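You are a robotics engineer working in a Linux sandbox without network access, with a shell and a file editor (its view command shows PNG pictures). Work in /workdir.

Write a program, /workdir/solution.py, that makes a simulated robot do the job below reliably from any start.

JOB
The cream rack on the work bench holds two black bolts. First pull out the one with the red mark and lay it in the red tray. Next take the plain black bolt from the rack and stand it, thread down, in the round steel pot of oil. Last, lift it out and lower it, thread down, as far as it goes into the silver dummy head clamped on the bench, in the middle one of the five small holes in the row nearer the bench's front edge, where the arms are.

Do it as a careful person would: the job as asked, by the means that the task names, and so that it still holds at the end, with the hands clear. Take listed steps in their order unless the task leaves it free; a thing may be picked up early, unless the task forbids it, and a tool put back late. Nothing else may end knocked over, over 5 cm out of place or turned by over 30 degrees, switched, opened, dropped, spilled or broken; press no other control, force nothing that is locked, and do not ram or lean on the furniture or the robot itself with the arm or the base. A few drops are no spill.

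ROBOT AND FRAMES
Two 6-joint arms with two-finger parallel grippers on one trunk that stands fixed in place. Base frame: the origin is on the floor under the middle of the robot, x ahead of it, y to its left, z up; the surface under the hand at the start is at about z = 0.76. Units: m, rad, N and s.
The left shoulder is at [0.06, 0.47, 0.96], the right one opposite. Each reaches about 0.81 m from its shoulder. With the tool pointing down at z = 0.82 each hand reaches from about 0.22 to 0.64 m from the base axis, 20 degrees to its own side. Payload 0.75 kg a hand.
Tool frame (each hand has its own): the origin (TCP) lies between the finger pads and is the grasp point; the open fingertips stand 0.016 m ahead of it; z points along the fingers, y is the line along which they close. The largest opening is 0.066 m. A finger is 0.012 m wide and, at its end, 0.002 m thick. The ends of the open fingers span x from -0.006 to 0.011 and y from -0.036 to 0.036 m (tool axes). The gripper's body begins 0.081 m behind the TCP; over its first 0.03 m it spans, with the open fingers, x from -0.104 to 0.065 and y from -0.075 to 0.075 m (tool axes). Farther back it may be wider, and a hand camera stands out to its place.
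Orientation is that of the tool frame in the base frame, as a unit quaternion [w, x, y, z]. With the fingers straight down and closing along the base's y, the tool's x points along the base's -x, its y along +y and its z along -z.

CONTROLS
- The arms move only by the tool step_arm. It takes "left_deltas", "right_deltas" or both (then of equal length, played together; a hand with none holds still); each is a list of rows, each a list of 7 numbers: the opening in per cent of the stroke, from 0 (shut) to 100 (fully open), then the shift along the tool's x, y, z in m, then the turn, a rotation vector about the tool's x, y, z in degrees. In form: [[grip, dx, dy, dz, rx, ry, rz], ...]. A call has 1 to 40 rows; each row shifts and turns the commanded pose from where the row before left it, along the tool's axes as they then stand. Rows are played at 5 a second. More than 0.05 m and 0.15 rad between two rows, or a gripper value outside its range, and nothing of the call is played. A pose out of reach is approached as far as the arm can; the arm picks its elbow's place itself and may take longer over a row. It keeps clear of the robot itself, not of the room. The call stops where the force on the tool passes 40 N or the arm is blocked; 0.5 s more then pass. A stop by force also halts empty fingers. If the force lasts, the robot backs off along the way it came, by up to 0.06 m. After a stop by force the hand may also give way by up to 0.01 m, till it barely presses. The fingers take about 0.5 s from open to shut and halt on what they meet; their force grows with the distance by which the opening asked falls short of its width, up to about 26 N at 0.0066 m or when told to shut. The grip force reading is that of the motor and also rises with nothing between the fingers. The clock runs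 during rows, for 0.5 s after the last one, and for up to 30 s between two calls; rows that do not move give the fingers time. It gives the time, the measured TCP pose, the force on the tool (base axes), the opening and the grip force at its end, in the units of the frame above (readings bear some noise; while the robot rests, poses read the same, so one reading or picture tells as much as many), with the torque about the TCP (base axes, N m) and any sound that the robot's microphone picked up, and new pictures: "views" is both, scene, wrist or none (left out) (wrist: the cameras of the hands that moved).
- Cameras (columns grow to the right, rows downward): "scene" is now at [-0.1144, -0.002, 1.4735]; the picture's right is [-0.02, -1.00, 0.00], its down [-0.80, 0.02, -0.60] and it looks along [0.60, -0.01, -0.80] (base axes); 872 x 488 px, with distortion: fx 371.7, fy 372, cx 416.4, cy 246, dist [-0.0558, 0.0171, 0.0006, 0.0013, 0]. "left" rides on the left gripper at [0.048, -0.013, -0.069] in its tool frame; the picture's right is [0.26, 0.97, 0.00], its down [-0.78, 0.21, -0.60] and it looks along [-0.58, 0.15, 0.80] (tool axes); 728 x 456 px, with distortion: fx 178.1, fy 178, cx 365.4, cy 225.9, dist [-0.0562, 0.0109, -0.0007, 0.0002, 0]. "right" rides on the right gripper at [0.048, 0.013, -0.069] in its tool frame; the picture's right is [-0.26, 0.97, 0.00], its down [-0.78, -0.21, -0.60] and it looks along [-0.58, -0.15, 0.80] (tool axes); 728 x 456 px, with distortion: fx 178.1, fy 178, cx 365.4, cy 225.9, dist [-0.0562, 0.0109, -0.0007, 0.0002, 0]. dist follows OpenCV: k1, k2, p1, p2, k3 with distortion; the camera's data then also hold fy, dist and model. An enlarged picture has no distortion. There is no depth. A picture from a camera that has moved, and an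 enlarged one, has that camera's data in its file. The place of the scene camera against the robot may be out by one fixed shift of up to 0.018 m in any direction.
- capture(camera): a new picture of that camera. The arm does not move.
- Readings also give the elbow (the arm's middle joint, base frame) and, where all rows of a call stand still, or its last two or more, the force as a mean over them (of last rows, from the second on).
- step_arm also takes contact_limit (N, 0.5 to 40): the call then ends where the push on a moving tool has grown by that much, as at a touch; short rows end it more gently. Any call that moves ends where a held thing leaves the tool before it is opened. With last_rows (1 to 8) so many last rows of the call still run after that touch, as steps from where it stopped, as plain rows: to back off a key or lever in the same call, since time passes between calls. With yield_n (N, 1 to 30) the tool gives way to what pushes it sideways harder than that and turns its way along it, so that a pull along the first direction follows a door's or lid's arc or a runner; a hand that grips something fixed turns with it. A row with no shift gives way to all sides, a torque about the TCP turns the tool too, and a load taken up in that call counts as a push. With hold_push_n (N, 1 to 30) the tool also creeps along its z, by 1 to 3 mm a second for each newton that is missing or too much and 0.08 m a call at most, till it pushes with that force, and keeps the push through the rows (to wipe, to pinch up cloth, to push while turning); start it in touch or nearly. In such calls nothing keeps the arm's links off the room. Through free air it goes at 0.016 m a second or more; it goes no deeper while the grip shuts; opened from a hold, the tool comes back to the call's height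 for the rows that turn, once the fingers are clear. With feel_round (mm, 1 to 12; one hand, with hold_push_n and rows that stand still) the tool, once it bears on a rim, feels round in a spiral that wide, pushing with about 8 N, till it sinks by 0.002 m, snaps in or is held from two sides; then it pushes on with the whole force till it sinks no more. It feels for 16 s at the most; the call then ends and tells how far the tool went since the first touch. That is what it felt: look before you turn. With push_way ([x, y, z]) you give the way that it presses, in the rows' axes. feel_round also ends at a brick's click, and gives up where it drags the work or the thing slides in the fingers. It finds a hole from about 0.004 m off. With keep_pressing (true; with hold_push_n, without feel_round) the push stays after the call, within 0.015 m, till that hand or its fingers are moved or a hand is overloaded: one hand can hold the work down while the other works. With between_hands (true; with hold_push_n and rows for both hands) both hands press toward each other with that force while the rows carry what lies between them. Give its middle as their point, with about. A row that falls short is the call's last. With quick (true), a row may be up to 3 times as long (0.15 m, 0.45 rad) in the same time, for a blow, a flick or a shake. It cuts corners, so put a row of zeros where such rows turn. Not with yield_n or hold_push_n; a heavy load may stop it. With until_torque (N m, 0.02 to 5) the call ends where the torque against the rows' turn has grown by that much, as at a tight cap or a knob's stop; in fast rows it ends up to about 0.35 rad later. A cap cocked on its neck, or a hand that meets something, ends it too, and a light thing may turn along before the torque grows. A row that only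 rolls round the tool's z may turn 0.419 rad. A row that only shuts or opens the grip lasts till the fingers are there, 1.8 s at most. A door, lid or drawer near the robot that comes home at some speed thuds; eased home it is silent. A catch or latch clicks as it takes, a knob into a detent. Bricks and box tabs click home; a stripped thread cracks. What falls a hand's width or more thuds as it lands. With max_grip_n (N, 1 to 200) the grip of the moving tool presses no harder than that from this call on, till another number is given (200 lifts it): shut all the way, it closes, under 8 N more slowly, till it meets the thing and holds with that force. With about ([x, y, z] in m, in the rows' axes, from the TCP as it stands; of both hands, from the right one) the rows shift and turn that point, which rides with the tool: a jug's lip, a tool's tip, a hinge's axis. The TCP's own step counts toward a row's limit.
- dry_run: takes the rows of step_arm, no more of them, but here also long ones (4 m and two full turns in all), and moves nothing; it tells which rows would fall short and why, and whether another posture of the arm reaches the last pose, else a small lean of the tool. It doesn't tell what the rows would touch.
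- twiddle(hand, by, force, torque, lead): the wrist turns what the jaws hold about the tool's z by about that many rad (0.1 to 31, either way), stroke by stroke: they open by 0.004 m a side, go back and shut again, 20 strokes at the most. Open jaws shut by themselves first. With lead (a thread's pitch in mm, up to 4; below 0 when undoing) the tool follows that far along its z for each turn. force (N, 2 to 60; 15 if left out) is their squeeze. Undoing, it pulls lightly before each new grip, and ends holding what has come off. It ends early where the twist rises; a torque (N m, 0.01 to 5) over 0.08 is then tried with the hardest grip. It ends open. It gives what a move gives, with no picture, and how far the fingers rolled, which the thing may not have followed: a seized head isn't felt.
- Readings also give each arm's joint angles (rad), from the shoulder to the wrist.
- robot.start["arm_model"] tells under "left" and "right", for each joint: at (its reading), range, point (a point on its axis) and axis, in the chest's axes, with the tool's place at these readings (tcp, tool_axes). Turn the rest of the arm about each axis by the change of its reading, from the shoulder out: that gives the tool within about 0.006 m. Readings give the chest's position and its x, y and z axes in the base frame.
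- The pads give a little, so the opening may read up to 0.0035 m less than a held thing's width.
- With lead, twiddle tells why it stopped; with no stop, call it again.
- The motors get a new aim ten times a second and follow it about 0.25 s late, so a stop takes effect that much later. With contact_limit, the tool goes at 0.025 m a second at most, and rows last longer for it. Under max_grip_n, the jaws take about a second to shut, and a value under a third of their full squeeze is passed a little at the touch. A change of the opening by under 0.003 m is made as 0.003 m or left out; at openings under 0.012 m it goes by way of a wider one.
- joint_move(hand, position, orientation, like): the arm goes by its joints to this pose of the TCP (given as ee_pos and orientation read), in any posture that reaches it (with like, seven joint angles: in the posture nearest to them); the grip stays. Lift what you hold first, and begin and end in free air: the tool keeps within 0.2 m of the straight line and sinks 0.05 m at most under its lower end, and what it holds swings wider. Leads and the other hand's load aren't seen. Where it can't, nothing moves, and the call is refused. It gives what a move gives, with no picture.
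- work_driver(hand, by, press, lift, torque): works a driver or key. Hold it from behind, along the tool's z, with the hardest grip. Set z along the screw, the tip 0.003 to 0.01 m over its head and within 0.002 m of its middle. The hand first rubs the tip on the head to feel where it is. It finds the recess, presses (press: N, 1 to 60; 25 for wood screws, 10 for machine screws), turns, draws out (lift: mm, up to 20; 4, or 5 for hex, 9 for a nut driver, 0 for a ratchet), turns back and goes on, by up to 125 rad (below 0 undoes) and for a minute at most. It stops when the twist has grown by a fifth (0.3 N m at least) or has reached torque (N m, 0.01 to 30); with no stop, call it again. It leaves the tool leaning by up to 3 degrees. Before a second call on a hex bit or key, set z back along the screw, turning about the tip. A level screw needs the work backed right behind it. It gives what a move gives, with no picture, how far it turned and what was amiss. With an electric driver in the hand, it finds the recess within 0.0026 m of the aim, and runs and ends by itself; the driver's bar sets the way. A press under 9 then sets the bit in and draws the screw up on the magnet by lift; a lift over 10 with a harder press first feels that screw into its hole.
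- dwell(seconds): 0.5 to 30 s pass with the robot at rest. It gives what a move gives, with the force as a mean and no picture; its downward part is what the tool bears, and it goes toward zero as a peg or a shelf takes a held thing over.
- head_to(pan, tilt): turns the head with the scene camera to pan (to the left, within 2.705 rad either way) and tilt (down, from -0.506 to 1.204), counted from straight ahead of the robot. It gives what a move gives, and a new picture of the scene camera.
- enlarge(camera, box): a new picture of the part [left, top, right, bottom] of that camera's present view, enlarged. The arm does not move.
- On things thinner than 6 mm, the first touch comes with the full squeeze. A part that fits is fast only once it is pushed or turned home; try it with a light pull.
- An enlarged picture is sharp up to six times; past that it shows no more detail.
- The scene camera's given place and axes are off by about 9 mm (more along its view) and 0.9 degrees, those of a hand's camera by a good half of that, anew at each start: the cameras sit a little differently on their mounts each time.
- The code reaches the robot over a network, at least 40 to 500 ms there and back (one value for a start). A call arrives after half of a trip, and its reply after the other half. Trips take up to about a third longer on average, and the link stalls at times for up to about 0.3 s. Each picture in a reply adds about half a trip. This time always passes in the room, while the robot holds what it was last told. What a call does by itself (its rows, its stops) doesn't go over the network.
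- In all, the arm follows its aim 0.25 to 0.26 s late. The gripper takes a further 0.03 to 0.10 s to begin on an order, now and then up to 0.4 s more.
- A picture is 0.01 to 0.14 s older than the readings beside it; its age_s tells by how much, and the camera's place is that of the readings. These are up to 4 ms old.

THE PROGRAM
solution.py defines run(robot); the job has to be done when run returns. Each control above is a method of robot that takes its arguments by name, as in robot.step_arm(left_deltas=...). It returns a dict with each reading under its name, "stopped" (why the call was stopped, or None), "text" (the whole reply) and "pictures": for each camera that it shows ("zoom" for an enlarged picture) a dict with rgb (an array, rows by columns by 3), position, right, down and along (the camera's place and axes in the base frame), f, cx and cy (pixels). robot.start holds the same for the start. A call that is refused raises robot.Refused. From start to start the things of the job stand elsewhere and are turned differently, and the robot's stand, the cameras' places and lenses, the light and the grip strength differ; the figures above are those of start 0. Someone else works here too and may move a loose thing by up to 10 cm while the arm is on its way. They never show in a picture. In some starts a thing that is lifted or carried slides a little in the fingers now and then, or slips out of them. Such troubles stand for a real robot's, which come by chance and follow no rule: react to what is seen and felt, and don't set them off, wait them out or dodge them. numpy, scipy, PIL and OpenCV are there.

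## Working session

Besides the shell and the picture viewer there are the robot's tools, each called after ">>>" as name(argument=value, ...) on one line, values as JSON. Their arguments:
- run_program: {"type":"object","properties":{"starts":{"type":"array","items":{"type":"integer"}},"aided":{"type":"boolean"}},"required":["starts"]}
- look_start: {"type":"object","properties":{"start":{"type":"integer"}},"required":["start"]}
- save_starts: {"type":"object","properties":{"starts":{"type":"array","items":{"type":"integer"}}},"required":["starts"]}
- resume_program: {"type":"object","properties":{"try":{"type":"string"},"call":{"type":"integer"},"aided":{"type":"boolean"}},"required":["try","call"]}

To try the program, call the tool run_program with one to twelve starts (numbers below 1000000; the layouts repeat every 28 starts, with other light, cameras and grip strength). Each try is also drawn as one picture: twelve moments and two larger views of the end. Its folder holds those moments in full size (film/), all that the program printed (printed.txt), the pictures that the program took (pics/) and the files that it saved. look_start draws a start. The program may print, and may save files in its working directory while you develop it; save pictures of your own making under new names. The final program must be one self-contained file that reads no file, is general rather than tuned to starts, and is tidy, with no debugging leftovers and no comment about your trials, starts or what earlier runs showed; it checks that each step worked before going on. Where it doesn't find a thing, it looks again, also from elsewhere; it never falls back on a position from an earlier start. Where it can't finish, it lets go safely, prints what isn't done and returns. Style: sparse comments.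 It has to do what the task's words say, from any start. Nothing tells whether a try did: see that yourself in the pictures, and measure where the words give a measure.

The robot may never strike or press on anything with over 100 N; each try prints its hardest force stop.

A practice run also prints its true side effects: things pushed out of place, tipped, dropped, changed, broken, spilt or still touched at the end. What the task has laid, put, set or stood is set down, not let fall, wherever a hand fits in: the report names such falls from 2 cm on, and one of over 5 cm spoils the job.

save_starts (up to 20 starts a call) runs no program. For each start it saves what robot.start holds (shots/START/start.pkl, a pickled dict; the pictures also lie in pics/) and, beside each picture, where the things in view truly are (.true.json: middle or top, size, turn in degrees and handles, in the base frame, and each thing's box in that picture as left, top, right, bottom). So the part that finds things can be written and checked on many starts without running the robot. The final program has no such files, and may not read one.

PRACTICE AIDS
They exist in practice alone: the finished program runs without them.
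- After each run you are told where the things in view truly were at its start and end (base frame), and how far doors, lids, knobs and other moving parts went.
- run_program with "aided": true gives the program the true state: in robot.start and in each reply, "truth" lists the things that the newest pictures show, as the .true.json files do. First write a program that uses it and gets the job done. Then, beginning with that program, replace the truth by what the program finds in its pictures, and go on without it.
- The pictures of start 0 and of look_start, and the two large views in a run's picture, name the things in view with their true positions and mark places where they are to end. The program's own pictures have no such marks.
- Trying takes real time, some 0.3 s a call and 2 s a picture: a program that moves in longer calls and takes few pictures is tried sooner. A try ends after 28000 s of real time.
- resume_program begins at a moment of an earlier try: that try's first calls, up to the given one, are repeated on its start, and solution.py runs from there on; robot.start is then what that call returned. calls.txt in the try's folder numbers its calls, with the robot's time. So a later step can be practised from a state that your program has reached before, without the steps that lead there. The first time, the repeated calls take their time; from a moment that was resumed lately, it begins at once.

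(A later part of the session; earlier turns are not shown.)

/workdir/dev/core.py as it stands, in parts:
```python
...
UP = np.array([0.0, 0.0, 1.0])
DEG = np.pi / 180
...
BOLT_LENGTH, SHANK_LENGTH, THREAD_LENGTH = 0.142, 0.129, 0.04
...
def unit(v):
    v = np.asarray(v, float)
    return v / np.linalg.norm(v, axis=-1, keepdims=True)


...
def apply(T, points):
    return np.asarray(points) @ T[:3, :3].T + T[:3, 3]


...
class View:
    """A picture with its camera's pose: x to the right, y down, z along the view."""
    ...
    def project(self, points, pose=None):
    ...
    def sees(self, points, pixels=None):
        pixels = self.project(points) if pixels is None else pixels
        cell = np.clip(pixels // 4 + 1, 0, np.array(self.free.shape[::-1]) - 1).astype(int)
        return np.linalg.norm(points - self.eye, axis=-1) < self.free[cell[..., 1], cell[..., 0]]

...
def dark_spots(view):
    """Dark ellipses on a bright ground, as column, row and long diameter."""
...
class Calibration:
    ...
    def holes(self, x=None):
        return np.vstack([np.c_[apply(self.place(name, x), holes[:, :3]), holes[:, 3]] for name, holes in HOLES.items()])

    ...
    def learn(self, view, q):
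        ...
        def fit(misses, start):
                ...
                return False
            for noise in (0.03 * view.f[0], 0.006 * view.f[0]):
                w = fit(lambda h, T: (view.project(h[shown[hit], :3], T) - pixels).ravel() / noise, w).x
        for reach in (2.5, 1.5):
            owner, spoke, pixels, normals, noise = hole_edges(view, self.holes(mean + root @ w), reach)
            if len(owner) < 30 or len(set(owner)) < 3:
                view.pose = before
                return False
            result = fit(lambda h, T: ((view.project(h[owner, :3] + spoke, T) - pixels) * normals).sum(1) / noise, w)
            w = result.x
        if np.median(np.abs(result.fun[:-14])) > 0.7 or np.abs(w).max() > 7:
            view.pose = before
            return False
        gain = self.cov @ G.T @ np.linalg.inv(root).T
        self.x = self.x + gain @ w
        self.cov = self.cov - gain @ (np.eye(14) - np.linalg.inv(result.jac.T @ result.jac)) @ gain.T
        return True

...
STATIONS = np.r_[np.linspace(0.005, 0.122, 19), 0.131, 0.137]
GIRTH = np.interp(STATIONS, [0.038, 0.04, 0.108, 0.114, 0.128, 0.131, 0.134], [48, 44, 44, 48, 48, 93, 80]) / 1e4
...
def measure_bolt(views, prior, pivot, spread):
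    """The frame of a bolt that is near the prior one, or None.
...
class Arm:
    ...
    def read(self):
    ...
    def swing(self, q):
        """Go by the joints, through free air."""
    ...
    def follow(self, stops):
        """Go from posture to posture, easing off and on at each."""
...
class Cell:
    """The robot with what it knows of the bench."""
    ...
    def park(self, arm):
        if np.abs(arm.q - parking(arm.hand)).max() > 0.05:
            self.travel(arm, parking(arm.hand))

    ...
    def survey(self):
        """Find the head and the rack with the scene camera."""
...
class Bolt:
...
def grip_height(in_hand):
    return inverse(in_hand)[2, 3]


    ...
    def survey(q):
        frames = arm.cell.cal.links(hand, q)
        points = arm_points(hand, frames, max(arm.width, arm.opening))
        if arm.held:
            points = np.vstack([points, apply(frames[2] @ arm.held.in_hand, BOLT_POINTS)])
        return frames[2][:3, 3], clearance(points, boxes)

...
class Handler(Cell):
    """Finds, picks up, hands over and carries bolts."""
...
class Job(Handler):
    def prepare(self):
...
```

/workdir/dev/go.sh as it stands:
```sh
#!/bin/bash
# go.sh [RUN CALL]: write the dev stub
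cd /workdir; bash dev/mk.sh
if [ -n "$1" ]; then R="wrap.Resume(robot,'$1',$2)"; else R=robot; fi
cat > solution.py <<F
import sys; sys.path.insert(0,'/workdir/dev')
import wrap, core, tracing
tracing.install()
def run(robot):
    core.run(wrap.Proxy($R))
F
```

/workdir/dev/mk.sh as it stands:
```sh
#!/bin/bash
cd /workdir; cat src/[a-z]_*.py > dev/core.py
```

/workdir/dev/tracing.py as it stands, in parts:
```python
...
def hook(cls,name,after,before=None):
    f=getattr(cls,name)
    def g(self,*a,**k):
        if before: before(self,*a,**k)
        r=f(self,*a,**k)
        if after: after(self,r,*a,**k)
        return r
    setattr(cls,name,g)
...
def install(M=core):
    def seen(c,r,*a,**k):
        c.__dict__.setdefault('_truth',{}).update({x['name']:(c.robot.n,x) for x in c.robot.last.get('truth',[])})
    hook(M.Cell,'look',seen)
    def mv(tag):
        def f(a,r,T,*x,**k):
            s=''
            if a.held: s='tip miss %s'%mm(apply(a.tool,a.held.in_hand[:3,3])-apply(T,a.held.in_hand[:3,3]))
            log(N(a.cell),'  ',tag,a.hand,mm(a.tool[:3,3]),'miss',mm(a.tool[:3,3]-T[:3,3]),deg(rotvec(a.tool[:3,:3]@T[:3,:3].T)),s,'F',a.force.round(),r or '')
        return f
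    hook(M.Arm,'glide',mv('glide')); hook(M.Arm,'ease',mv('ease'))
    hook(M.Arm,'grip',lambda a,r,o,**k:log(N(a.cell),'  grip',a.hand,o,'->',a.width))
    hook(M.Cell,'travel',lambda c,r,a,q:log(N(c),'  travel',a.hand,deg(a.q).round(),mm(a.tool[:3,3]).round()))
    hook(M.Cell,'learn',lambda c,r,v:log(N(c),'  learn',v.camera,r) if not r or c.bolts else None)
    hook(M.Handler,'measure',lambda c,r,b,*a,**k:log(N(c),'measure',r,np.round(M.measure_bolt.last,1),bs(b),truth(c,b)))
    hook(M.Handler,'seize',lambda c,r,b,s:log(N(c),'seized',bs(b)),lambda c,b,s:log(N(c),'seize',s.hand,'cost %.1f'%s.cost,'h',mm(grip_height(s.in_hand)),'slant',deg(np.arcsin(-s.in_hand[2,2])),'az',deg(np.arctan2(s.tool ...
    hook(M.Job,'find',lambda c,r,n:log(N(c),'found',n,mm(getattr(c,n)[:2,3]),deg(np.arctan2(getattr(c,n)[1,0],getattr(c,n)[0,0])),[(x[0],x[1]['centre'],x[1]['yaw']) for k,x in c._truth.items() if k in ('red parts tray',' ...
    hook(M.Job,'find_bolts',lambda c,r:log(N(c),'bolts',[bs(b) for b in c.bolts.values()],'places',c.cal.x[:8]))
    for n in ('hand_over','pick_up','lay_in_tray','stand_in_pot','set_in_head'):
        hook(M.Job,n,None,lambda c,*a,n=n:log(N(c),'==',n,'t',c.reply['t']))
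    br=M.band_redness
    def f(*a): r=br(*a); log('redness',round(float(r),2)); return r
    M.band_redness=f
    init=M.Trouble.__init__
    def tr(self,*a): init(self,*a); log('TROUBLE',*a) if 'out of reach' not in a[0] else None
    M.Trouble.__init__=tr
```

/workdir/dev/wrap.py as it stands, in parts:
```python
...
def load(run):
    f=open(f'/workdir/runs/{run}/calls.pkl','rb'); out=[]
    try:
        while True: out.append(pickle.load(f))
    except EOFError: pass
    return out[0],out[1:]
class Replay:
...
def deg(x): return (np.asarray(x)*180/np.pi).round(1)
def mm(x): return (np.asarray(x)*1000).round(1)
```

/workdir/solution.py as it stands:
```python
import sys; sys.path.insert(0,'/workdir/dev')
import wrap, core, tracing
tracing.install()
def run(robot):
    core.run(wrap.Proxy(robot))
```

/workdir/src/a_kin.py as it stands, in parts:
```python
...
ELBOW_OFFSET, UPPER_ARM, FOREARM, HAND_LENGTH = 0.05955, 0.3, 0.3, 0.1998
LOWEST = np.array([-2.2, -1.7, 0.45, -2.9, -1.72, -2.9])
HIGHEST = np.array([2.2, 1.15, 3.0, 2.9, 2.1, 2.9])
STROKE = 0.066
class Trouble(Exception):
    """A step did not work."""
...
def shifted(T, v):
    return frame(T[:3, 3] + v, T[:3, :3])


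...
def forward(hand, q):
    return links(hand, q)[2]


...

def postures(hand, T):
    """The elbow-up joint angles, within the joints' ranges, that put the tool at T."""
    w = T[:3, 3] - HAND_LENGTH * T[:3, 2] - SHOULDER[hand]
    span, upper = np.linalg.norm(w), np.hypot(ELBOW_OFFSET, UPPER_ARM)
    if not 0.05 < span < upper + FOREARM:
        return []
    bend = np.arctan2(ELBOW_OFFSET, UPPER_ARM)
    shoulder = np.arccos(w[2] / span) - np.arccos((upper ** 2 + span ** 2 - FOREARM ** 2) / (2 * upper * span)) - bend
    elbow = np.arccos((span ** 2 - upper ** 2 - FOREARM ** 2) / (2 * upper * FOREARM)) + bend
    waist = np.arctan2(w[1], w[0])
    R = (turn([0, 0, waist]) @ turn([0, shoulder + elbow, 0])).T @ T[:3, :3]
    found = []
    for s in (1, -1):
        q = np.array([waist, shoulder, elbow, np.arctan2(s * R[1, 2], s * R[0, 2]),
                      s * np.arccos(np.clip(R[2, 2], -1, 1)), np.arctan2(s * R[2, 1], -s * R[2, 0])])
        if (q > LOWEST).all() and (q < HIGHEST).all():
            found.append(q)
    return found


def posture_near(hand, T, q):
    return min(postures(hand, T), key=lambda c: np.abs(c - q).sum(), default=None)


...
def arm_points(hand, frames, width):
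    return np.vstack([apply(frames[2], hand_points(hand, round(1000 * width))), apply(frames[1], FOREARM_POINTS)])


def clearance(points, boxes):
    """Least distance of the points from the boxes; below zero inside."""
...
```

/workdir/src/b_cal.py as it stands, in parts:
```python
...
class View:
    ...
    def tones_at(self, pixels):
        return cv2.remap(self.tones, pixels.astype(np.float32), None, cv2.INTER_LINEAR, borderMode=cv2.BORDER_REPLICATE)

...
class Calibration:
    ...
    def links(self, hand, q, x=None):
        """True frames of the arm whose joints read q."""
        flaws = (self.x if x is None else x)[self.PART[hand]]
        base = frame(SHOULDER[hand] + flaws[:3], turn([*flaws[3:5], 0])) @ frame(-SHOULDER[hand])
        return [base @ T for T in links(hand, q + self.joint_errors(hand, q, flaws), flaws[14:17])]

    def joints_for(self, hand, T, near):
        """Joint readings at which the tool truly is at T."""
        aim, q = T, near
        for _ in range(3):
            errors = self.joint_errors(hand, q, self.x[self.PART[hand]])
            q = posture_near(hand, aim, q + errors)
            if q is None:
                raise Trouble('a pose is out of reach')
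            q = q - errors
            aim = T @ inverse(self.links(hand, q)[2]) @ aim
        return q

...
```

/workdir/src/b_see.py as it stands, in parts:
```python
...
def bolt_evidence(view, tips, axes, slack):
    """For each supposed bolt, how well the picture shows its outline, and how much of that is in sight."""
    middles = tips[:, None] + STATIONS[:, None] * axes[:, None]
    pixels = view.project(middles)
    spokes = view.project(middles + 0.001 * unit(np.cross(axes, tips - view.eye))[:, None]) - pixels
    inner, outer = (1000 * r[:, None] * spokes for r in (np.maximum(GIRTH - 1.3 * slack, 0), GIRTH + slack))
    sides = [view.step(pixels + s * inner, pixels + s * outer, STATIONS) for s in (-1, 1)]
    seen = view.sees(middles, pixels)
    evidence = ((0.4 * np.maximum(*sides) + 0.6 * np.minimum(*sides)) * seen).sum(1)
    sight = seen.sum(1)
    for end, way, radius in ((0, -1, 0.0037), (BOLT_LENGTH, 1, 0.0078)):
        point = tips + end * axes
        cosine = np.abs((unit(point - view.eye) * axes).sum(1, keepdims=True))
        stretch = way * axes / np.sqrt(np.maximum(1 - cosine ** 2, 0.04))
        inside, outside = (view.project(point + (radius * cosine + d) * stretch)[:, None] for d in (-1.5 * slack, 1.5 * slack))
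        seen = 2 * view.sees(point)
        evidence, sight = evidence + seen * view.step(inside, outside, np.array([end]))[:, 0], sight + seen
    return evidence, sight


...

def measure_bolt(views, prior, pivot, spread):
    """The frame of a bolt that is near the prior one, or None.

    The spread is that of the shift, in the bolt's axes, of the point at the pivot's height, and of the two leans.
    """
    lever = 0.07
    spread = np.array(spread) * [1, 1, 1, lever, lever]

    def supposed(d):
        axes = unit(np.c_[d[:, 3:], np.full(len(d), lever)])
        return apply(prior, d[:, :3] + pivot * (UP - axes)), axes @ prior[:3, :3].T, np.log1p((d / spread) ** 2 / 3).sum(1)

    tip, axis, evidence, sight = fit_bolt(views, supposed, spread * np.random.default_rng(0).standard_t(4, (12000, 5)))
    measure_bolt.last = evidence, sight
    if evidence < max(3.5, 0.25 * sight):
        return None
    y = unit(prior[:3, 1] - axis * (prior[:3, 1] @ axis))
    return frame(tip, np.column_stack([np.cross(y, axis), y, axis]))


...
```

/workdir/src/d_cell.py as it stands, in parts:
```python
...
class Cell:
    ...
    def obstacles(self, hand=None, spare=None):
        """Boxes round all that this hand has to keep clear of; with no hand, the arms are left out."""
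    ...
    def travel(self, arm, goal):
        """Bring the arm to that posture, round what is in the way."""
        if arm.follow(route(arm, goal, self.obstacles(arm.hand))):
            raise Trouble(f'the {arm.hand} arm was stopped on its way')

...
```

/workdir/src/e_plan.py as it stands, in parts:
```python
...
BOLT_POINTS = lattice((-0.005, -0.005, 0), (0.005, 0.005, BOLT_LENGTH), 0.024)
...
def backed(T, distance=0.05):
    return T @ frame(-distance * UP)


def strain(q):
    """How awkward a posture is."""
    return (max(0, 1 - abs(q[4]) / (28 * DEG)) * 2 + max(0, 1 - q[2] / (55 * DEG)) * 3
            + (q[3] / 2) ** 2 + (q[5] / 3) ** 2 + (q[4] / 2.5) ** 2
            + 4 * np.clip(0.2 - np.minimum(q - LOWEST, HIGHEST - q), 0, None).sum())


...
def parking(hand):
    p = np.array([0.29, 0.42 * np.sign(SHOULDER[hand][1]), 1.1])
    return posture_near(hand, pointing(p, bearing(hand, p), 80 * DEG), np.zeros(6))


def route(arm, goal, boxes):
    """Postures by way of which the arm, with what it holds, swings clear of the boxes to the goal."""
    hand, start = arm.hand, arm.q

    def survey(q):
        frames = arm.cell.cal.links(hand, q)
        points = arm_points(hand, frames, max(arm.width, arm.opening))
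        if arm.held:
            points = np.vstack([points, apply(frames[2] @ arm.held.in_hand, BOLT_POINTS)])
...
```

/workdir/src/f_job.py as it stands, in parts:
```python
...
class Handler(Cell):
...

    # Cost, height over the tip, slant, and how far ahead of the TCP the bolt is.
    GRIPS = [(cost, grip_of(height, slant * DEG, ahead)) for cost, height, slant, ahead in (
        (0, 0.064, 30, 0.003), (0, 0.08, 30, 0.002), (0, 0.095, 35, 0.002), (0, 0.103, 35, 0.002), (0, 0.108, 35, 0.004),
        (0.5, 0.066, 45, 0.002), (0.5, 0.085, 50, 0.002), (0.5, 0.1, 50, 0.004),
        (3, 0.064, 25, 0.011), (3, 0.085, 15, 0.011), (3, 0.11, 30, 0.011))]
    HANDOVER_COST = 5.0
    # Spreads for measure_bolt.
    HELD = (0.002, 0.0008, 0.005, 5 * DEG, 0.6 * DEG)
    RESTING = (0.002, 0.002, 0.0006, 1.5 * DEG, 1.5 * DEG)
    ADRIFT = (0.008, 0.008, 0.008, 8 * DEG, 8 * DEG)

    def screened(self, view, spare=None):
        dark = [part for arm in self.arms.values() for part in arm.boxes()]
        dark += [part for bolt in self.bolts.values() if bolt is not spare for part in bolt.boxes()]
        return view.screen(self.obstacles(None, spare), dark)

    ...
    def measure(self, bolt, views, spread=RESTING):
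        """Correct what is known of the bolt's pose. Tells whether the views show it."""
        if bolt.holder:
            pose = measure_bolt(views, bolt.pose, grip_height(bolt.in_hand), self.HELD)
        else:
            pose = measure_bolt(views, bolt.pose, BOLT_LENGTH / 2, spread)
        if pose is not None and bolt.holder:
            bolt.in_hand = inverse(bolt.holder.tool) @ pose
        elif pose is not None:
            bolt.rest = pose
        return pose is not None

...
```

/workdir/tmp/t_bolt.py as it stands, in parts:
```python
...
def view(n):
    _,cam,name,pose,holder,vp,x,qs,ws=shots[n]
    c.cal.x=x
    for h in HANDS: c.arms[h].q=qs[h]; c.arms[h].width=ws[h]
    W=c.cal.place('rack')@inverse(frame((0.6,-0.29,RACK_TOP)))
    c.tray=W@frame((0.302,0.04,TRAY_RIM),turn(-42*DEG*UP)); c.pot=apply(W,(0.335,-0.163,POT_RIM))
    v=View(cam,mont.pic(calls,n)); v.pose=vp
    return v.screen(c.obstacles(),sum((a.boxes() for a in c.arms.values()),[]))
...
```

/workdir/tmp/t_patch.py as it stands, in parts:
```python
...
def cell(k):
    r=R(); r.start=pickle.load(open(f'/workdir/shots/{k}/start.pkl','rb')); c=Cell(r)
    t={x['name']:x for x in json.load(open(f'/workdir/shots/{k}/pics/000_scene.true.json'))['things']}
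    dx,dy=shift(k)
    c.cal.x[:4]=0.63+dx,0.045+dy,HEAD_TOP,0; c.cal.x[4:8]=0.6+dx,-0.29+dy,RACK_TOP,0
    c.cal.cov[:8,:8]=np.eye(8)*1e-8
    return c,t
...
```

View /workdir/tmp/m.png

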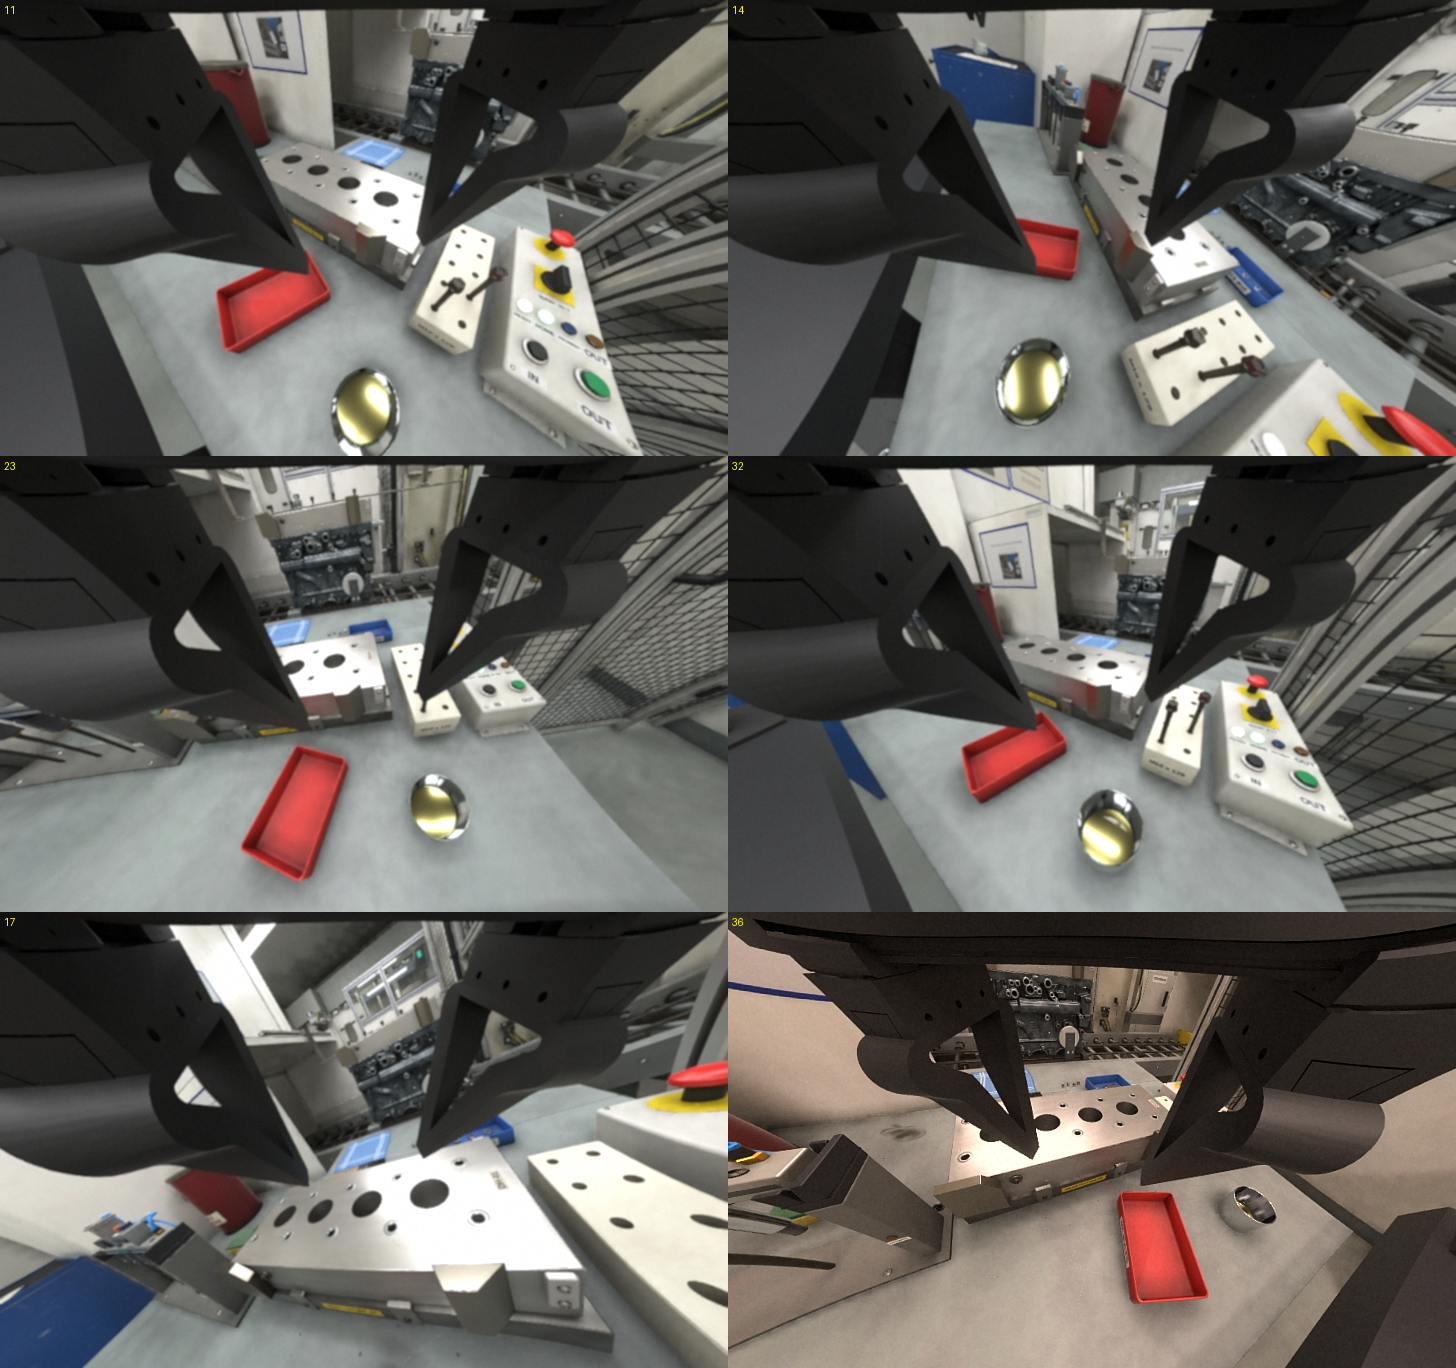

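```bash
cd /workdir; cat > tmp/t_learn.py <<'E'
import sys; sys.path.insert(0,'/workdir/dev')
import core, wrap
from core import *; from wrap import *
ms=core.match_spots; he=core.hole_edges; ls=core.least_squares
def m(view,holes,doubt):
    r=ms(view,holes,doubt); print('   match',len(dark_spots(view)),len(r[0]),'doubt',deg(doubt)); return r
def h(view,holes,reach):
    r=he(view,holes,reach); print('   edges',len(r[0]),len(set(r[0]))); return r
def l(*a,**k):
    r=ls(*a,**k); print('   fit',len(r.fun)-14,np.median(np.abs(r.fun[:-14])).round(2),np.abs(r.x).max().round(1)); return r
core.match_spots=m; core.hole_edges=h; core.least_squares=l
le=Cell.learn
def learn(s,v):
    r=le(s,v); print(s.robot.n,v.camera,r); return r
Cell.learn=learn
j=Job(Replay(sys.argv[1]))
j.find_bolts=lambda: sys.exit()
j.prepare()
E
python tmp/t_learn.py 022_start2 2>&1 | head -90
```

```text
   match 30 21 doubt 9.6
   fit 42 0.01 0.1
   fit 42 0.07 0.6
   edges 355 24
   fit 355 0.32 1.1
   edges 359 24
   fit 359 0.29 1.1
8 scene True
   match 23 10 doubt 11.5
   fit 20 0.23 1.8
   fit 20 0.23 2.4
   edges 337 24
   fit 337 0.73 2.7
   edges 336 24
   fit 336 0.7 2.6
11 right False
   match 17 8 doubt 11.5
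   fit 16 0.21 1.6
   fit 16 0.12 2.4
   edges 259 22
   fit 259 0.75 2.7
   edges 258 21
   fit 258 0.75 2.6
14 right False
   match 25 15 doubt 11.5
   fit 30 0.07 1.8
   fit 30 0.27 1.9
   edges 308 21
   fit 308 0.61 1.9
   edges 309 21
   fit 309 0.59 1.8
17 right True
   match 20 5 doubt 7.3
   fit 10 0.08 0.4
   fit 10 0.24 0.6
   edges 225 16
   fit 225 0.65 1.0
   edges 229 17
   fit 229 0.62 0.9
20 right True
   edges 197 15
   fit 197 0.77 1.0
   edges 197 15
   fit 197 0.77 0.9
23 right False
   match 20 5 doubt 3.6
   fit 10 0.11 0.1
   fit 10 0.38 0.6
   edges 254 21
   fit 254 0.57 1.2
   edges 249 19
   fit 249 0.57 1.3
26 right True
   match 13 10 doubt 2.6
   fit 20 0.12 0.2
   fit 20 0.16 0.7
   edges 242 17
   fit 242 0.64 0.8
   edges 244 17
   fit 244 0.63 0.9
29 right True
   edges 274 21
   fit 274 0.75 1.2
   edges 270 22
   fit 270 0.76 1.1
32 right False
   match 14 6 doubt 11.5
   fit 12 0.22 0.8
   fit 12 0.24 1.4
   edges 216 15
   fit 216 0.28 1.7
   edges 216 15
   fit 216 0.19 1.7
36 left True
   match 17 8 doubt 2.9
   fit 16 0.09 0.3
   fit 16 0.17 0.7
   edges 285 24
   fit 285 0.33 1.3
   edges 295 22
   fit 295 0.26 1.5
39 left True
   match 35 16 doubt 4.4
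   fit 32 0.12 0.8
   fit 32 0.29 1.2
   edges 331 24
   fit 331 0.4 1.7
   edges 326 23
   fit 326 0.3 1.7
42 left True
```

```bash
cd /workdir; python - <<'E'
def sub(f,a,b):
    s=open(f).read(); assert s.count(a)==1,(f,a,s.count(a)); open(f,'w').write(s.replace(a,b))
sub('src/b_cal.py',"""            result = fit(lambda h, T: ((view.project(h[owner, :3] + spoke, T) - pixels) * normals).sum(1) / noise, w)
""","""
            def rim_misses(holes, T):
                off = ((view.project(holes[owner, :3] + spoke, T) - pixels) * normals).sum(1)
                return (off - np.clip(off, -1.5, 1.5).mean()) / noise  # blur shifts all rims alike

            result = fit(rim_misses, w)
""")
E
bash dev/go.sh; cat > tmp/t_learn2.py <<'E'
# feed the calibration pictures of a run to a fresh filter, whatever the call sequence
import sys; sys.path.insert(0,'/workdir/dev')
import core, wrap
from core import *; from wrap import *
ls=core.least_squares
def l(*a,**k):
    r=ls(*a,**k); l.last=(len(r.fun)-14,np.median(np.abs(r.fun[:-14])).round(2),np.abs(r.x).max().round(1)); return r
core.least_squares=l
for run in sys.argv[1:]:
    rp=Replay(run); j=Job(rp)
    for arm in j.arms.values(): arm.swing(arm.q); j.park(arm)
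    j.survey(); out=[]
    for n,k,r in rp.calls[rp.n:rp.n+50]:
        if n=='capture' and k['camera']!='scene':
            ok=j.learn(View(k['camera'],r['pictures'][k['camera']])); out.append((k['camera'][0],ok,float(l.last[1]),float(l.last[2])))
        elif n in('step_arm','dwell','joint_move'):
            j.reply=r
            for a in j.arms.values(): a.read()
    print(run,out,j.cal.x[:8])
E
python tmp/t_learn2.py 022_start2 022_start5 022_start6 022_start7
```

```text
022_start2 [('r', True, 0.29, 2.6), ('r', True, 0.28, 1.1), ('r', True, 0.26, 1.0), ('r', True, 0.3, 0.9), ('r', True, 0.56, 1.2), ('r', True, 0.48, 0.5), ('r', True, 0.24, 0.9), ('r', True, 0.5, 0.7), ('l', True, 0.18, 1.7), ('l', True, 0.28, 1.5), ('l', True, 0.36, 1.8), ('l', True, 0.27, 1.6), ('l', True, 0.25, 0.7), ('l', True, 0.2, 1.1), ('l', True, 0.33, 1.6)] [ 0.6365  0.085   0.874  -0.011   0.6027 -0.2498  0.82   -0.0117]
022_start5 [('r', True, 0.27, 1.4), ('r', True, 0.25, 0.8), ('r', True, 0.3, 1.1), ('r', True, 0.2, 1.1), ('r', True, 0.37, 0.6), ('r', True, 0.26, 1.1), ('r', True, 0.29, 0.9), ('l', True, 0.26, 2.0), ('l', True, 0.32, 1.7), ('l', True, 0.3, 1.3), ('l', True, 0.31, 2.1), ('l', True, 0.21, 0.7), ('l', True, 0.25, 0.6), ('l', True, 0.34, 0.5)] [ 0.6299  0.0431  0.8741 -0.0013  0.5995 -0.2918  0.8199 -0.0019]
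022_start6 [('r', True, 0.28, 1.6), ('r', True, 0.19, 0.8), ('r', True, 0.34, 0.7), ('r', True, 0.25, 1.2), ('r', True, 0.31, 1.0), ('r', True, 0.31, 1.0), ('r', True, 0.24, 1.1), ('l', True, 0.34, 1.5), ('l', True, 0.37, 1.2), ('l', True, 0.31, 1.5), ('l', True, 0.41, 1.3), ('l', True, 0.48, 0.7), ('l', True, 0.39, 1.5), ('l', True, 0.32, 1.2)] [ 0.6279  0.1504  0.874   0.0043  0.5993 -0.1848  0.82    0.0039]
022_start7 [('r', True, 0.29, 1.0), ('r', True, 0.2, 1.1), ('r', True, 0.27, 2.3), ('r', True, 0.22, 1.0), ('r', True, 0.37, 0.7), ('r', True, 0.29, 1.5), ('r', True, 0.28, 0.9), ('l', True, 0.23, 1.8), ('l', True, 0.3, 2.3), ('l', True, 0.31, 1.6), ('l', True, 0.28, 1.6), ('l', True, 0.3, 0.9), ('l', True, 0.2, 1.0), ('l', True, 0.26, 1.0)] [ 0.6297  0.0991  0.8741  0.0052  0.6014 -0.2362  0.82    0.0044]
```

```bash
cd /workdir; cat > tmp/t_grab.py <<'E'
# replay a run and pickle each measure_bolt problem with the truth
import sys; sys.path.insert(0,'/workdir/dev')
import core, wrap
from core import *; from wrap import *
probs=[]
def grab(run):
    rp=Replay(run); mb=core.measure_bolt; st={}
    me=Handler.measure
    def meas(c,bolt,views,spread=Handler.RESTING):
        t=[x for x in rp.last.get('truth',[]) if x['name']==('red-marked reject bolt' if bolt.name.startswith('red') else 'head bolt')]
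        probs.append(dict(run=run,n=rp.n,views=views,prior=bolt.pose,held=bolt.holder and grip_height(bolt.in_hand),spread=spread,truth=t))
        r=me(c,bolt,views,spread); probs[-1]['got']=bolt.pose; probs[-1]['ev']=core.measure_bolt.last
        print(run,rp.n,r,np.round(core.measure_bolt.last,1),flush=True)
        return r
    Handler.measure=meas
    try: core.run(rp)
    except (AssertionError,IndexError) as e: print('end',e)
    Handler.measure=me
for r in sys.argv[2:]: grab(r)
for p in probs:
    for v in p['views']: v.tones
pickle.dump(probs,open(sys.argv[1],'wb'))
E
(python tmp/t_grab.py tmp/p5.pkl 022_start5 > tmp/g5.txt 2>&1 &) ; python tmp/t_grab.py tmp/p67.pkl 022_start6 022_start7 ; cat tmp/g5.txt
```

```text
022_start6 60 True [18.9 30. ]
022_start6 68 True [18.7 33.9]
end (70, 'step_arm', 'dwell')
022_start7 60 True [18.4 30. ]
022_start7 68 True [19.3 34. ]
022_start7 73 True [19.7 35. ]
end (81, 'dwell', 'step_arm')
022_start5 60 True [18.4 30. ]
022_start5 68 True [11. 33.]
022_start5 73 True [20.3 36. ]
the red-marked bolt has moved by 0.015 m
022_start5 83 True [17.3 29. ]
end (86, 'joint_move', 'step_arm')
```

```bash
cd /workdir; python - <<'E'
def sub(f,a,b):
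    s=open(f).read(); assert s.count(a)==1,(f,a,s.count(a)); open(f,'w').write(s.replace(a,b))
sub('dev/tracing.py',"""    hook(M.Handler,'seize'""","""    def dump(c,bolt,views,spread=M.Handler.RESTING):
        import pickle,copy
        vs=[copy.copy(v) for v in views]
        for v in vs: v.__dict__.pop('tones',None)
        t=getattr(c,'_truth',{}).get('red-marked reject bolt' if bolt.name.startswith('red') else 'head bolt')
        with open('probs.pkl','ab') as f: pickle.dump(dict(n=c.robot.n,views=vs,prior=bolt.pose,held=bolt.holder and grip_height(bolt.in_hand),spread=spread,truth=t),f)
    hook(M.Handler,'measure',None,dump)
    hook(M.Handler,'seize'""")
E
cat > tmp/t_fit.py <<'E'
import sys; sys.path.insert(0,'/workdir/dev')
import core, wrap
from core import *; from wrap import *
P=pickle.load(open('tmp/p5.pkl','rb'))+pickle.load(open('tmp/p67.pkl','rb'))
for p in P:
    if not p['held']: continue
    for name,pivot,sp in (('now',p['held'],Handler.HELD),('mid',0.075,(0.003,0.0008,0.006,6*DEG,0.6*DEG)),('wide',0.08,(0.004,0.001,0.008,7*DEG,0.6*DEG))):
        t0=time.time(); T=measure_bolt(p['views'],p['prior'],pivot,sp)
        print(p['run'],p['n'],name,np.round(measure_bolt.last,1),None if T is None else (mm(apply(T,0.071*UP)),deg(np.arccos(T[2,2]))),[(t['centre'],t['tilt']) for t in p['truth']],round(time.time()-t0,1))
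E
python tmp/t_fit.py
```

```text
022_start5 68 now [11. 33.] (array([358.8,  55.6, 942.2]), np.float64(6.4)) [([0.361, 0.061, 0.93], 16)] 0.5
022_start5 68 mid [21.7 36. ] (array([359.7,  58.3, 928.8]), np.float64(14.7)) [([0.361, 0.061, 0.93], 16)] 0.5
022_start5 68 wide [21.7 36. ] (array([359.7,  58.3, 928.8]), np.float64(14.6)) [([0.361, 0.061, 0.93], 16)] 0.5
022_start5 73 now [20.3 36. ] (array([359. ,  58.7, 924.9]), np.float64(15.8)) [([0.36, 0.061, 0.927], 16)] 0.5
022_start5 73 mid [20.1 35. ] (array([359. ,  58.9, 926. ]), np.float64(15.7)) [([0.36, 0.061, 0.927], 16)] 0.6
022_start5 73 wide [21. 38.] (array([358.4,  55.4, 912.8]), np.float64(16.3)) [([0.36, 0.061, 0.927], 16)] 0.5
022_start5 83 now [17.3 29. ] (array([339.6, 235.3, 832.5]), np.float64(84.0)) [([0.342, 0.232, 0.833], 84)] 0.5
022_start5 83 mid [17.7 30. ] (array([340.2, 234.8, 832.3]), np.float64(81.0)) [([0.342, 0.232, 0.833], 84)] 0.5
022_start5 83 wide [17.6 30. ] (array([340.3, 234.8, 832.1]), np.float64(81.2)) [([0.342, 0.232, 0.833], 84)] 0.5
022_start6 68 now [18.7 33.9] (array([358.1,  58.5, 941.7]), np.float64(1.6)) [([0.361, 0.054, 0.945], 2)] 0.5
022_start6 68 mid [18.7 34. ] (array([358.1,  58.5, 941.7]), np.float64(1.7)) [([0.361, 0.054, 0.945], 2)] 0.5
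022_start6 68 wide [18.7 34. ] (array([358.1,  58.5, 941.7]), np.float64(1.7)) [([0.361, 0.054, 0.945], 2)] 0.5
022_start7 68 now [19.3 34. ] (array([358.2,  60.4, 941.4]), np.float64(0.9)) [([0.358, 0.057, 0.946], 1)] 0.5
022_start7 68 mid [19.6 35. ] (array([358.3,  60.8, 940.9]), np.float64(1.7)) [([0.358, 0.057, 0.946], 1)] 0.5
022_start7 68 wide [19.6 35. ] (array([358.3,  60.8, 940.9]), np.float64(1.7)) [([0.358, 0.057, 0.946], 1)] 0.5
022_start7 73 now [19.7 35. ] (array([357.5,  60.3, 941.5]), np.float64(1.5)) [([0.358, 0.057, 0.942], 1)] 0.5
022_start7 73 mid [19.7 35. ] (array([357.5,  60.3, 941.4]), np.float64(1.5)) [([0.358, 0.057, 0.942], 1)] 0.5
022_start7 73 wide [19.7 35. ] (array([357.6,  60.3, 941.5]), np.float64(1.5)) [([0.358, 0.057, 0.942], 1)] 0.5
```

```bash
cd /workdir; cat > tmp/draw.py <<'E'
import sys; sys.path.insert(0,'/workdir/dev')
from core import *; from wrap import *
from PIL import Image
def draw(views,poses,out='/workdir/tmp/m.png',crop=True):
    ims=[]
    for v in views:
        im=v.rgb.copy(); uv=np.vstack([v.project(apply(T,[(0,0,0),(0,0,BOLT_LENGTH)])) for T in poses if T is not None])
        c=uv.mean(0); r=max(np.abs(uv-c).max()*1.3,40)
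        if not crop: c=np.array(im.shape[1::-1])/2; r=c[0]
        s=350/r; M=np.array([[s,0,350-s*c[0]],[0,s,350-s*c[1]]])
        im=cv2.warpAffine(im,M,(700,700),flags=cv2.INTER_CUBIC)
        for T,col in zip(poses,((255,0,0),(0,255,0),(0,120,255),(255,255,0))):
            if T is None: continue
            mid=apply(T,np.r_[0,STATIONS,BOLT_LENGTH][:,None]*UP); side=unit(np.cross(T[:3,2],T[:3,3]-v.eye)); g=np.r_[0.004,GIRTH,0.008]
            seen=v.sees(mid)
            for sg in (-1,1):
                for q,ok in zip(v.project(mid+sg*g[:,None]*side),seen):
                    cv2.circle(im,tuple(((q-c)*s+350).round().astype(int).tolist()),2,col,-1 if ok else 1)
        ims.append(im)
    Image.fromarray(np.hstack(ims)).save(out)
if __name__=='__main__':
    p=[p for p in pickle.load(open('tmp/p5.pkl','rb')) if p['n']==73][0]
    draw(p['views'],[measure_bolt(p['views'],p['prior'],0.08,(0.004,0.001,0.008,7*DEG,0.6*DEG)),measure_bolt(p['views'],p['prior'],0.075,(0.003,0.0008,0.006,6*DEG,0.6*DEG))])
E
python tmp/draw.py
```

```text
(no output)
```

View /workdir/tmp/m.png

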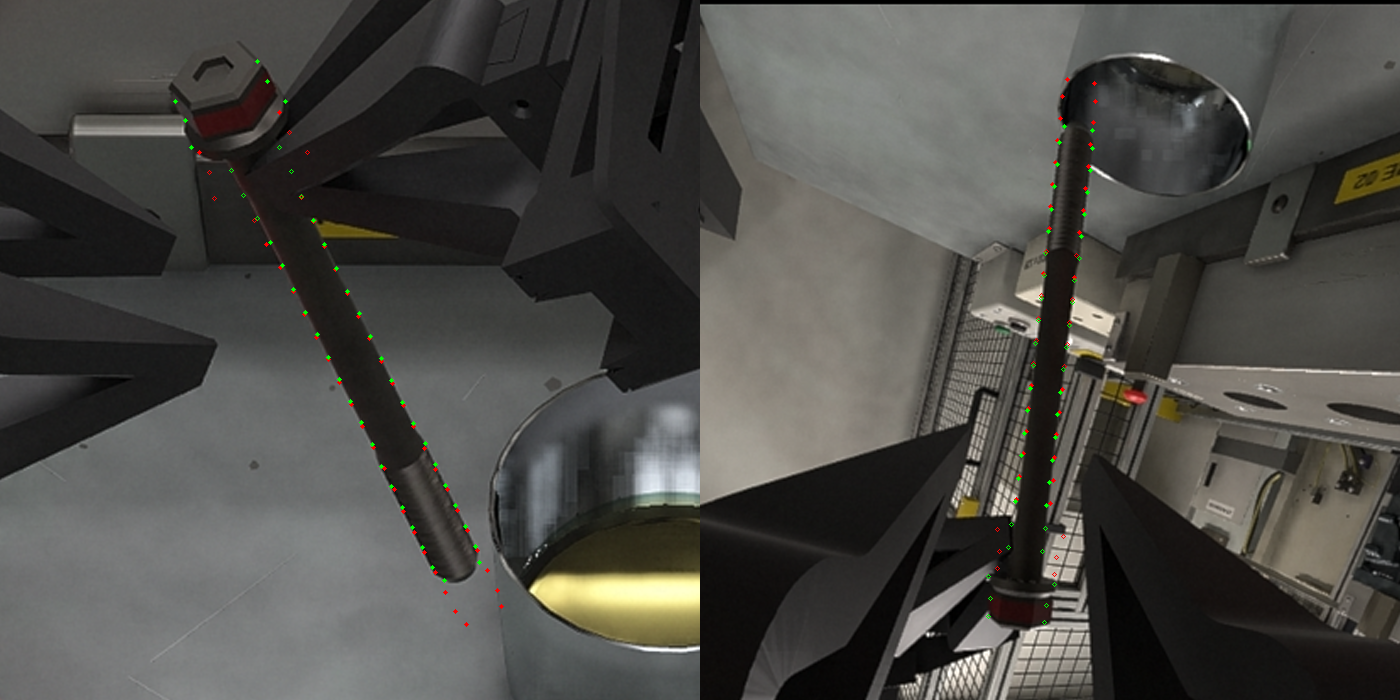

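```bash
cd /workdir; python - <<'E'
def sub(f,a,b):
    s=open(f).read(); assert s.count(a)==1,(f,a,s.count(a)); open(f,'w').write(s.replace(a,b))
sub('src/b_see.py',"""    evidence = ((0.4 * np.maximum(*sides) + 0.6 * np.minimum(*sides)) * seen).sum(1)
""","""    blank = expit((view.tones_at(pixels)[..., 0] + 0.5) / 0.1) * np.exp(-(np.maximum(*sides) / 0.15) ** 2)
    evidence = ((0.4 * np.maximum(*sides) + 0.6 * np.minimum(*sides) - 0.7 * blank) * seen).sum(1)
""")
sub('src/f_job.py',"HELD = (0.002, 0.0008, 0.005, 5 * DEG, 0.6 * DEG)","HELD = (0.003, 0.0008, 0.006, 6 * DEG, 0.6 * DEG)")
sub('src/f_job.py',"""        if bolt.holder:
            pose = measure_bolt(views, bolt.pose, grip_height(bolt.in_hand), self.HELD)
        else:
            pose = measure_bolt(views, bolt.pose, BOLT_LENGTH / 2, spread)
""","""        pose = measure_bolt(views, bolt.pose, self.HELD if bolt.holder else spread)
""")
sub('src/b_see.py','''def measure_bolt(views, prior, pivot, spread):
    """The frame of a bolt that is near the prior one, or None.

    The spread is that of the shift, in the bolt's axes, of the point at the pivot's height, and of the two leans.
    """
    lever = 0.07
''','''def measure_bolt(views, prior, spread):
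    """The frame of a bolt that is near the prior one, or None.

    The spread is that of the shift of its middle, in its own axes, and of its two leans.
    """
    lever = BOLT_LENGTH / 2
''')
sub('src/b_see.py',"d[:, :3] + pivot * (UP - axes)","d[:, :3] + lever * (UP - axes)")
sub('src/b_see.py',"standard_t(4, (12000, 5))","standard_t(4, (40000, 5))")
# margins
sub('src/a_kin.py','''def postures(hand, T):
    """The elbow-up joint angles, within the joints' ranges, that put the tool at T."""''','''def postures(hand, T, margin=0.08):
    """The elbow-up joint angles, that far within the joints' ranges, that put the tool at T."""''')
sub('src/a_kin.py',"if (q > LOWEST).all() and (q < HIGHEST).all():","if (q > LOWEST + margin).all() and (q < HIGHEST - margin).all():")
sub('src/a_kin.py',"""def posture_near(hand, T, q):
    return min(postures(hand, T), key""","""def posture_near(hand, T, q, margin=0.08):
    return min(postures(hand, T, margin), key""")
sub('src/a_kin.py',"""LOWEST = np.array([-2.2, -1.7, 0.45, -2.9, -1.72, -2.9])
HIGHEST = np.array([2.2, 1.15, 3.0, 2.9, 2.1, 2.9])""","""LOWEST = np.array([-2.3, -1.75, 0.4, -2.99, -1.77, -2.99])
HIGHEST = np.array([2.3, 1.19, 3.05, 2.99, 2.14, 2.99])""")
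sub('src/b_cal.py',"q = posture_near(hand, aim, q + errors)","q = posture_near(hand, aim, q + errors, 0)")
sub('src/e_plan.py',"4 * np.clip(0.2 - np.minimum","6 * np.clip(0.25 - np.minimum")
# route
s=open('src/e_plan.py').read()
i=s.index('def route(')
s=s[:i]+'''def route(arm, goal, boxes, margin):
    """Postures by way of which the arm, with what it holds, swings to the goal that clear of the boxes, or None."""
    hand, start = arm.hand, arm.q

    def survey(q):
        frames = arm.cell.cal.links(hand, q)
        points = arm_points(hand, frames, max(arm.width, arm.opening))
        if arm.held:
            points = np.vstack([points, apply(frames[2] @ arm.held.in_hand, BOLT_POINTS)])
        return frames[2][:3, 3], clearance(points, boxes)

    ends = [survey(start), survey(goal)]

    def clear(q):
        p, room = survey(q)
        return room > min(margin, *(0.7 * min(r, 2 * r) - 0.001 + 10 * margin * np.linalg.norm(p - e) for e, r in ends))

    def length(a, b):
        return np.linalg.norm((a - b) * [0.7, 0.7, 0.5, 0.2, 0.25, 0.15])

    stops = [start, goal, parking(hand)]
    for q, rise, back in itertools.product((start, goal), (0.05, 0.12, 0.2), (0, 0.08)):
        stops.append(posture_near(hand, backed(shifted(forward(hand, q), rise * UP), back), q))
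    random = np.random.default_rng(0)
    stops += [np.clip(q + random.normal(0, 0.4, 6), LOWEST + 0.1, HIGHEST - 0.1) for q in (start, goal) * 10]
    stops = stops[:2] + [q for q in stops[2:] if q is not None and clear(q)]

    @functools.cache
    def free(i, j):
        parts = np.linspace(0, 1, int(length(stops[i], stops[j]) / 0.02) + 3)[1:-1]
        return all(clear(stops[i] + k * (stops[j] - stops[i])) for k in random.permutation(parts))

    chains = [(0, *middle, 1) for n in range(4) for middle in itertools.permutations(range(2, len(stops)), n)
              if n < 3 or middle[1] == 2]
    for chain in sorted(chains, key=lambda c: sum(length(stops[i], stops[j]) + 0.03 for i, j in zip(c, c[1:]))):
        if all(free(i, j) for i, j in zip(chain, chain[1:])):
            return [stops[i] for i in chain[1:]]
    return None


'''
open('src/e_plan.py','w').write(s)
sub('src/d_cell.py',"""        if arm.follow(route(arm, goal, self.obstacles(arm.hand))):
""","""        boxes = self.obstacles(arm.hand)
        stops = next(filter(None, (route(arm, goal, boxes, margin) for margin in (0.025, 0.015, 0.007))), None)
        if stops is None:
            raise Trouble(f'the {arm.hand} arm has no free way')
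        if arm.follow(stops):
""")
E
grep -n "tracing\|dump" dev/go.sh; sed -i "s/held=bolt.holder and grip_height(bolt.in_hand),spread=spread,truth=t/held=bool(bolt.holder),spread=spread,truth=t/" dev/tracing.py; bash dev/go.sh
sed -i "s/for name,pivot,sp in .*/for name,sp in (('now',Handler.HELD),('wide',(0.004,0.001,0.008,7*DEG,0.6*DEG))):/; s/p\['prior'\],pivot,sp/p['prior'],sp/" tmp/t_fit.py; python tmp/t_fit.py
```

```text
7:import wrap, core, tracing
8:tracing.install()
022_start5 68 now [21.7 36. ] (array([359.7,  58.4, 928.8]), np.float64(14.7)) [([0.361, 0.061, 0.93], 16)] 0.7
022_start5 68 wide [21.7 36. ] (array([359.7,  58.4, 928.8]), np.float64(14.7)) [([0.361, 0.061, 0.93], 16)] 0.7
022_start5 73 now [20.3 36. ] (array([359. ,  58.7, 924.9]), np.float64(15.9)) [([0.36, 0.061, 0.927], 16)] 0.7
022_start5 73 wide [20.3 36. ] (array([359. ,  58.7, 924.9]), np.float64(15.9)) [([0.36, 0.061, 0.927], 16)] 0.7
022_start5 83 now [17.7 30. ] (array([340.1, 234.7, 832.3]), np.float64(80.9)) [([0.342, 0.232, 0.833], 84)] 0.7
022_start5 83 wide [17.7 30. ] (array([340.1, 234.7, 832.4]), np.float64(80.9)) [([0.342, 0.232, 0.833], 84)] 0.7
022_start6 68 now [18.7 34. ] (array([358.1,  58.5, 941.8]), np.float64(1.7)) [([0.361, 0.054, 0.945], 2)] 0.7
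022_start6 68 wide [18.7 34. ] (array([358.1,  58.5, 941.7]), np.float64(1.6)) [([0.361, 0.054, 0.945], 2)] 0.7
022_start7 68 now [19.6 35. ] (array([358.3,  60.8, 940.9]), np.float64(1.7)) [([0.358, 0.057, 0.946], 1)] 0.7
022_start7 68 wide [19.6 35. ] (array([358.3,  60.7, 940.9]), np.float64(1.7)) [([0.358, 0.057, 0.946], 1)] 0.7
022_start7 73 now [19.7 35. ] (array([357.5,  60.3, 941.5]), np.float64(1.5)) [([0.358, 0.057, 0.942], 1)] 0.8
022_start7 73 wide [19.7 35. ] (array([357.6,  60.3, 941.5]), np.float64(1.5)) [([0.358, 0.057, 0.942], 1)] 0.8
```

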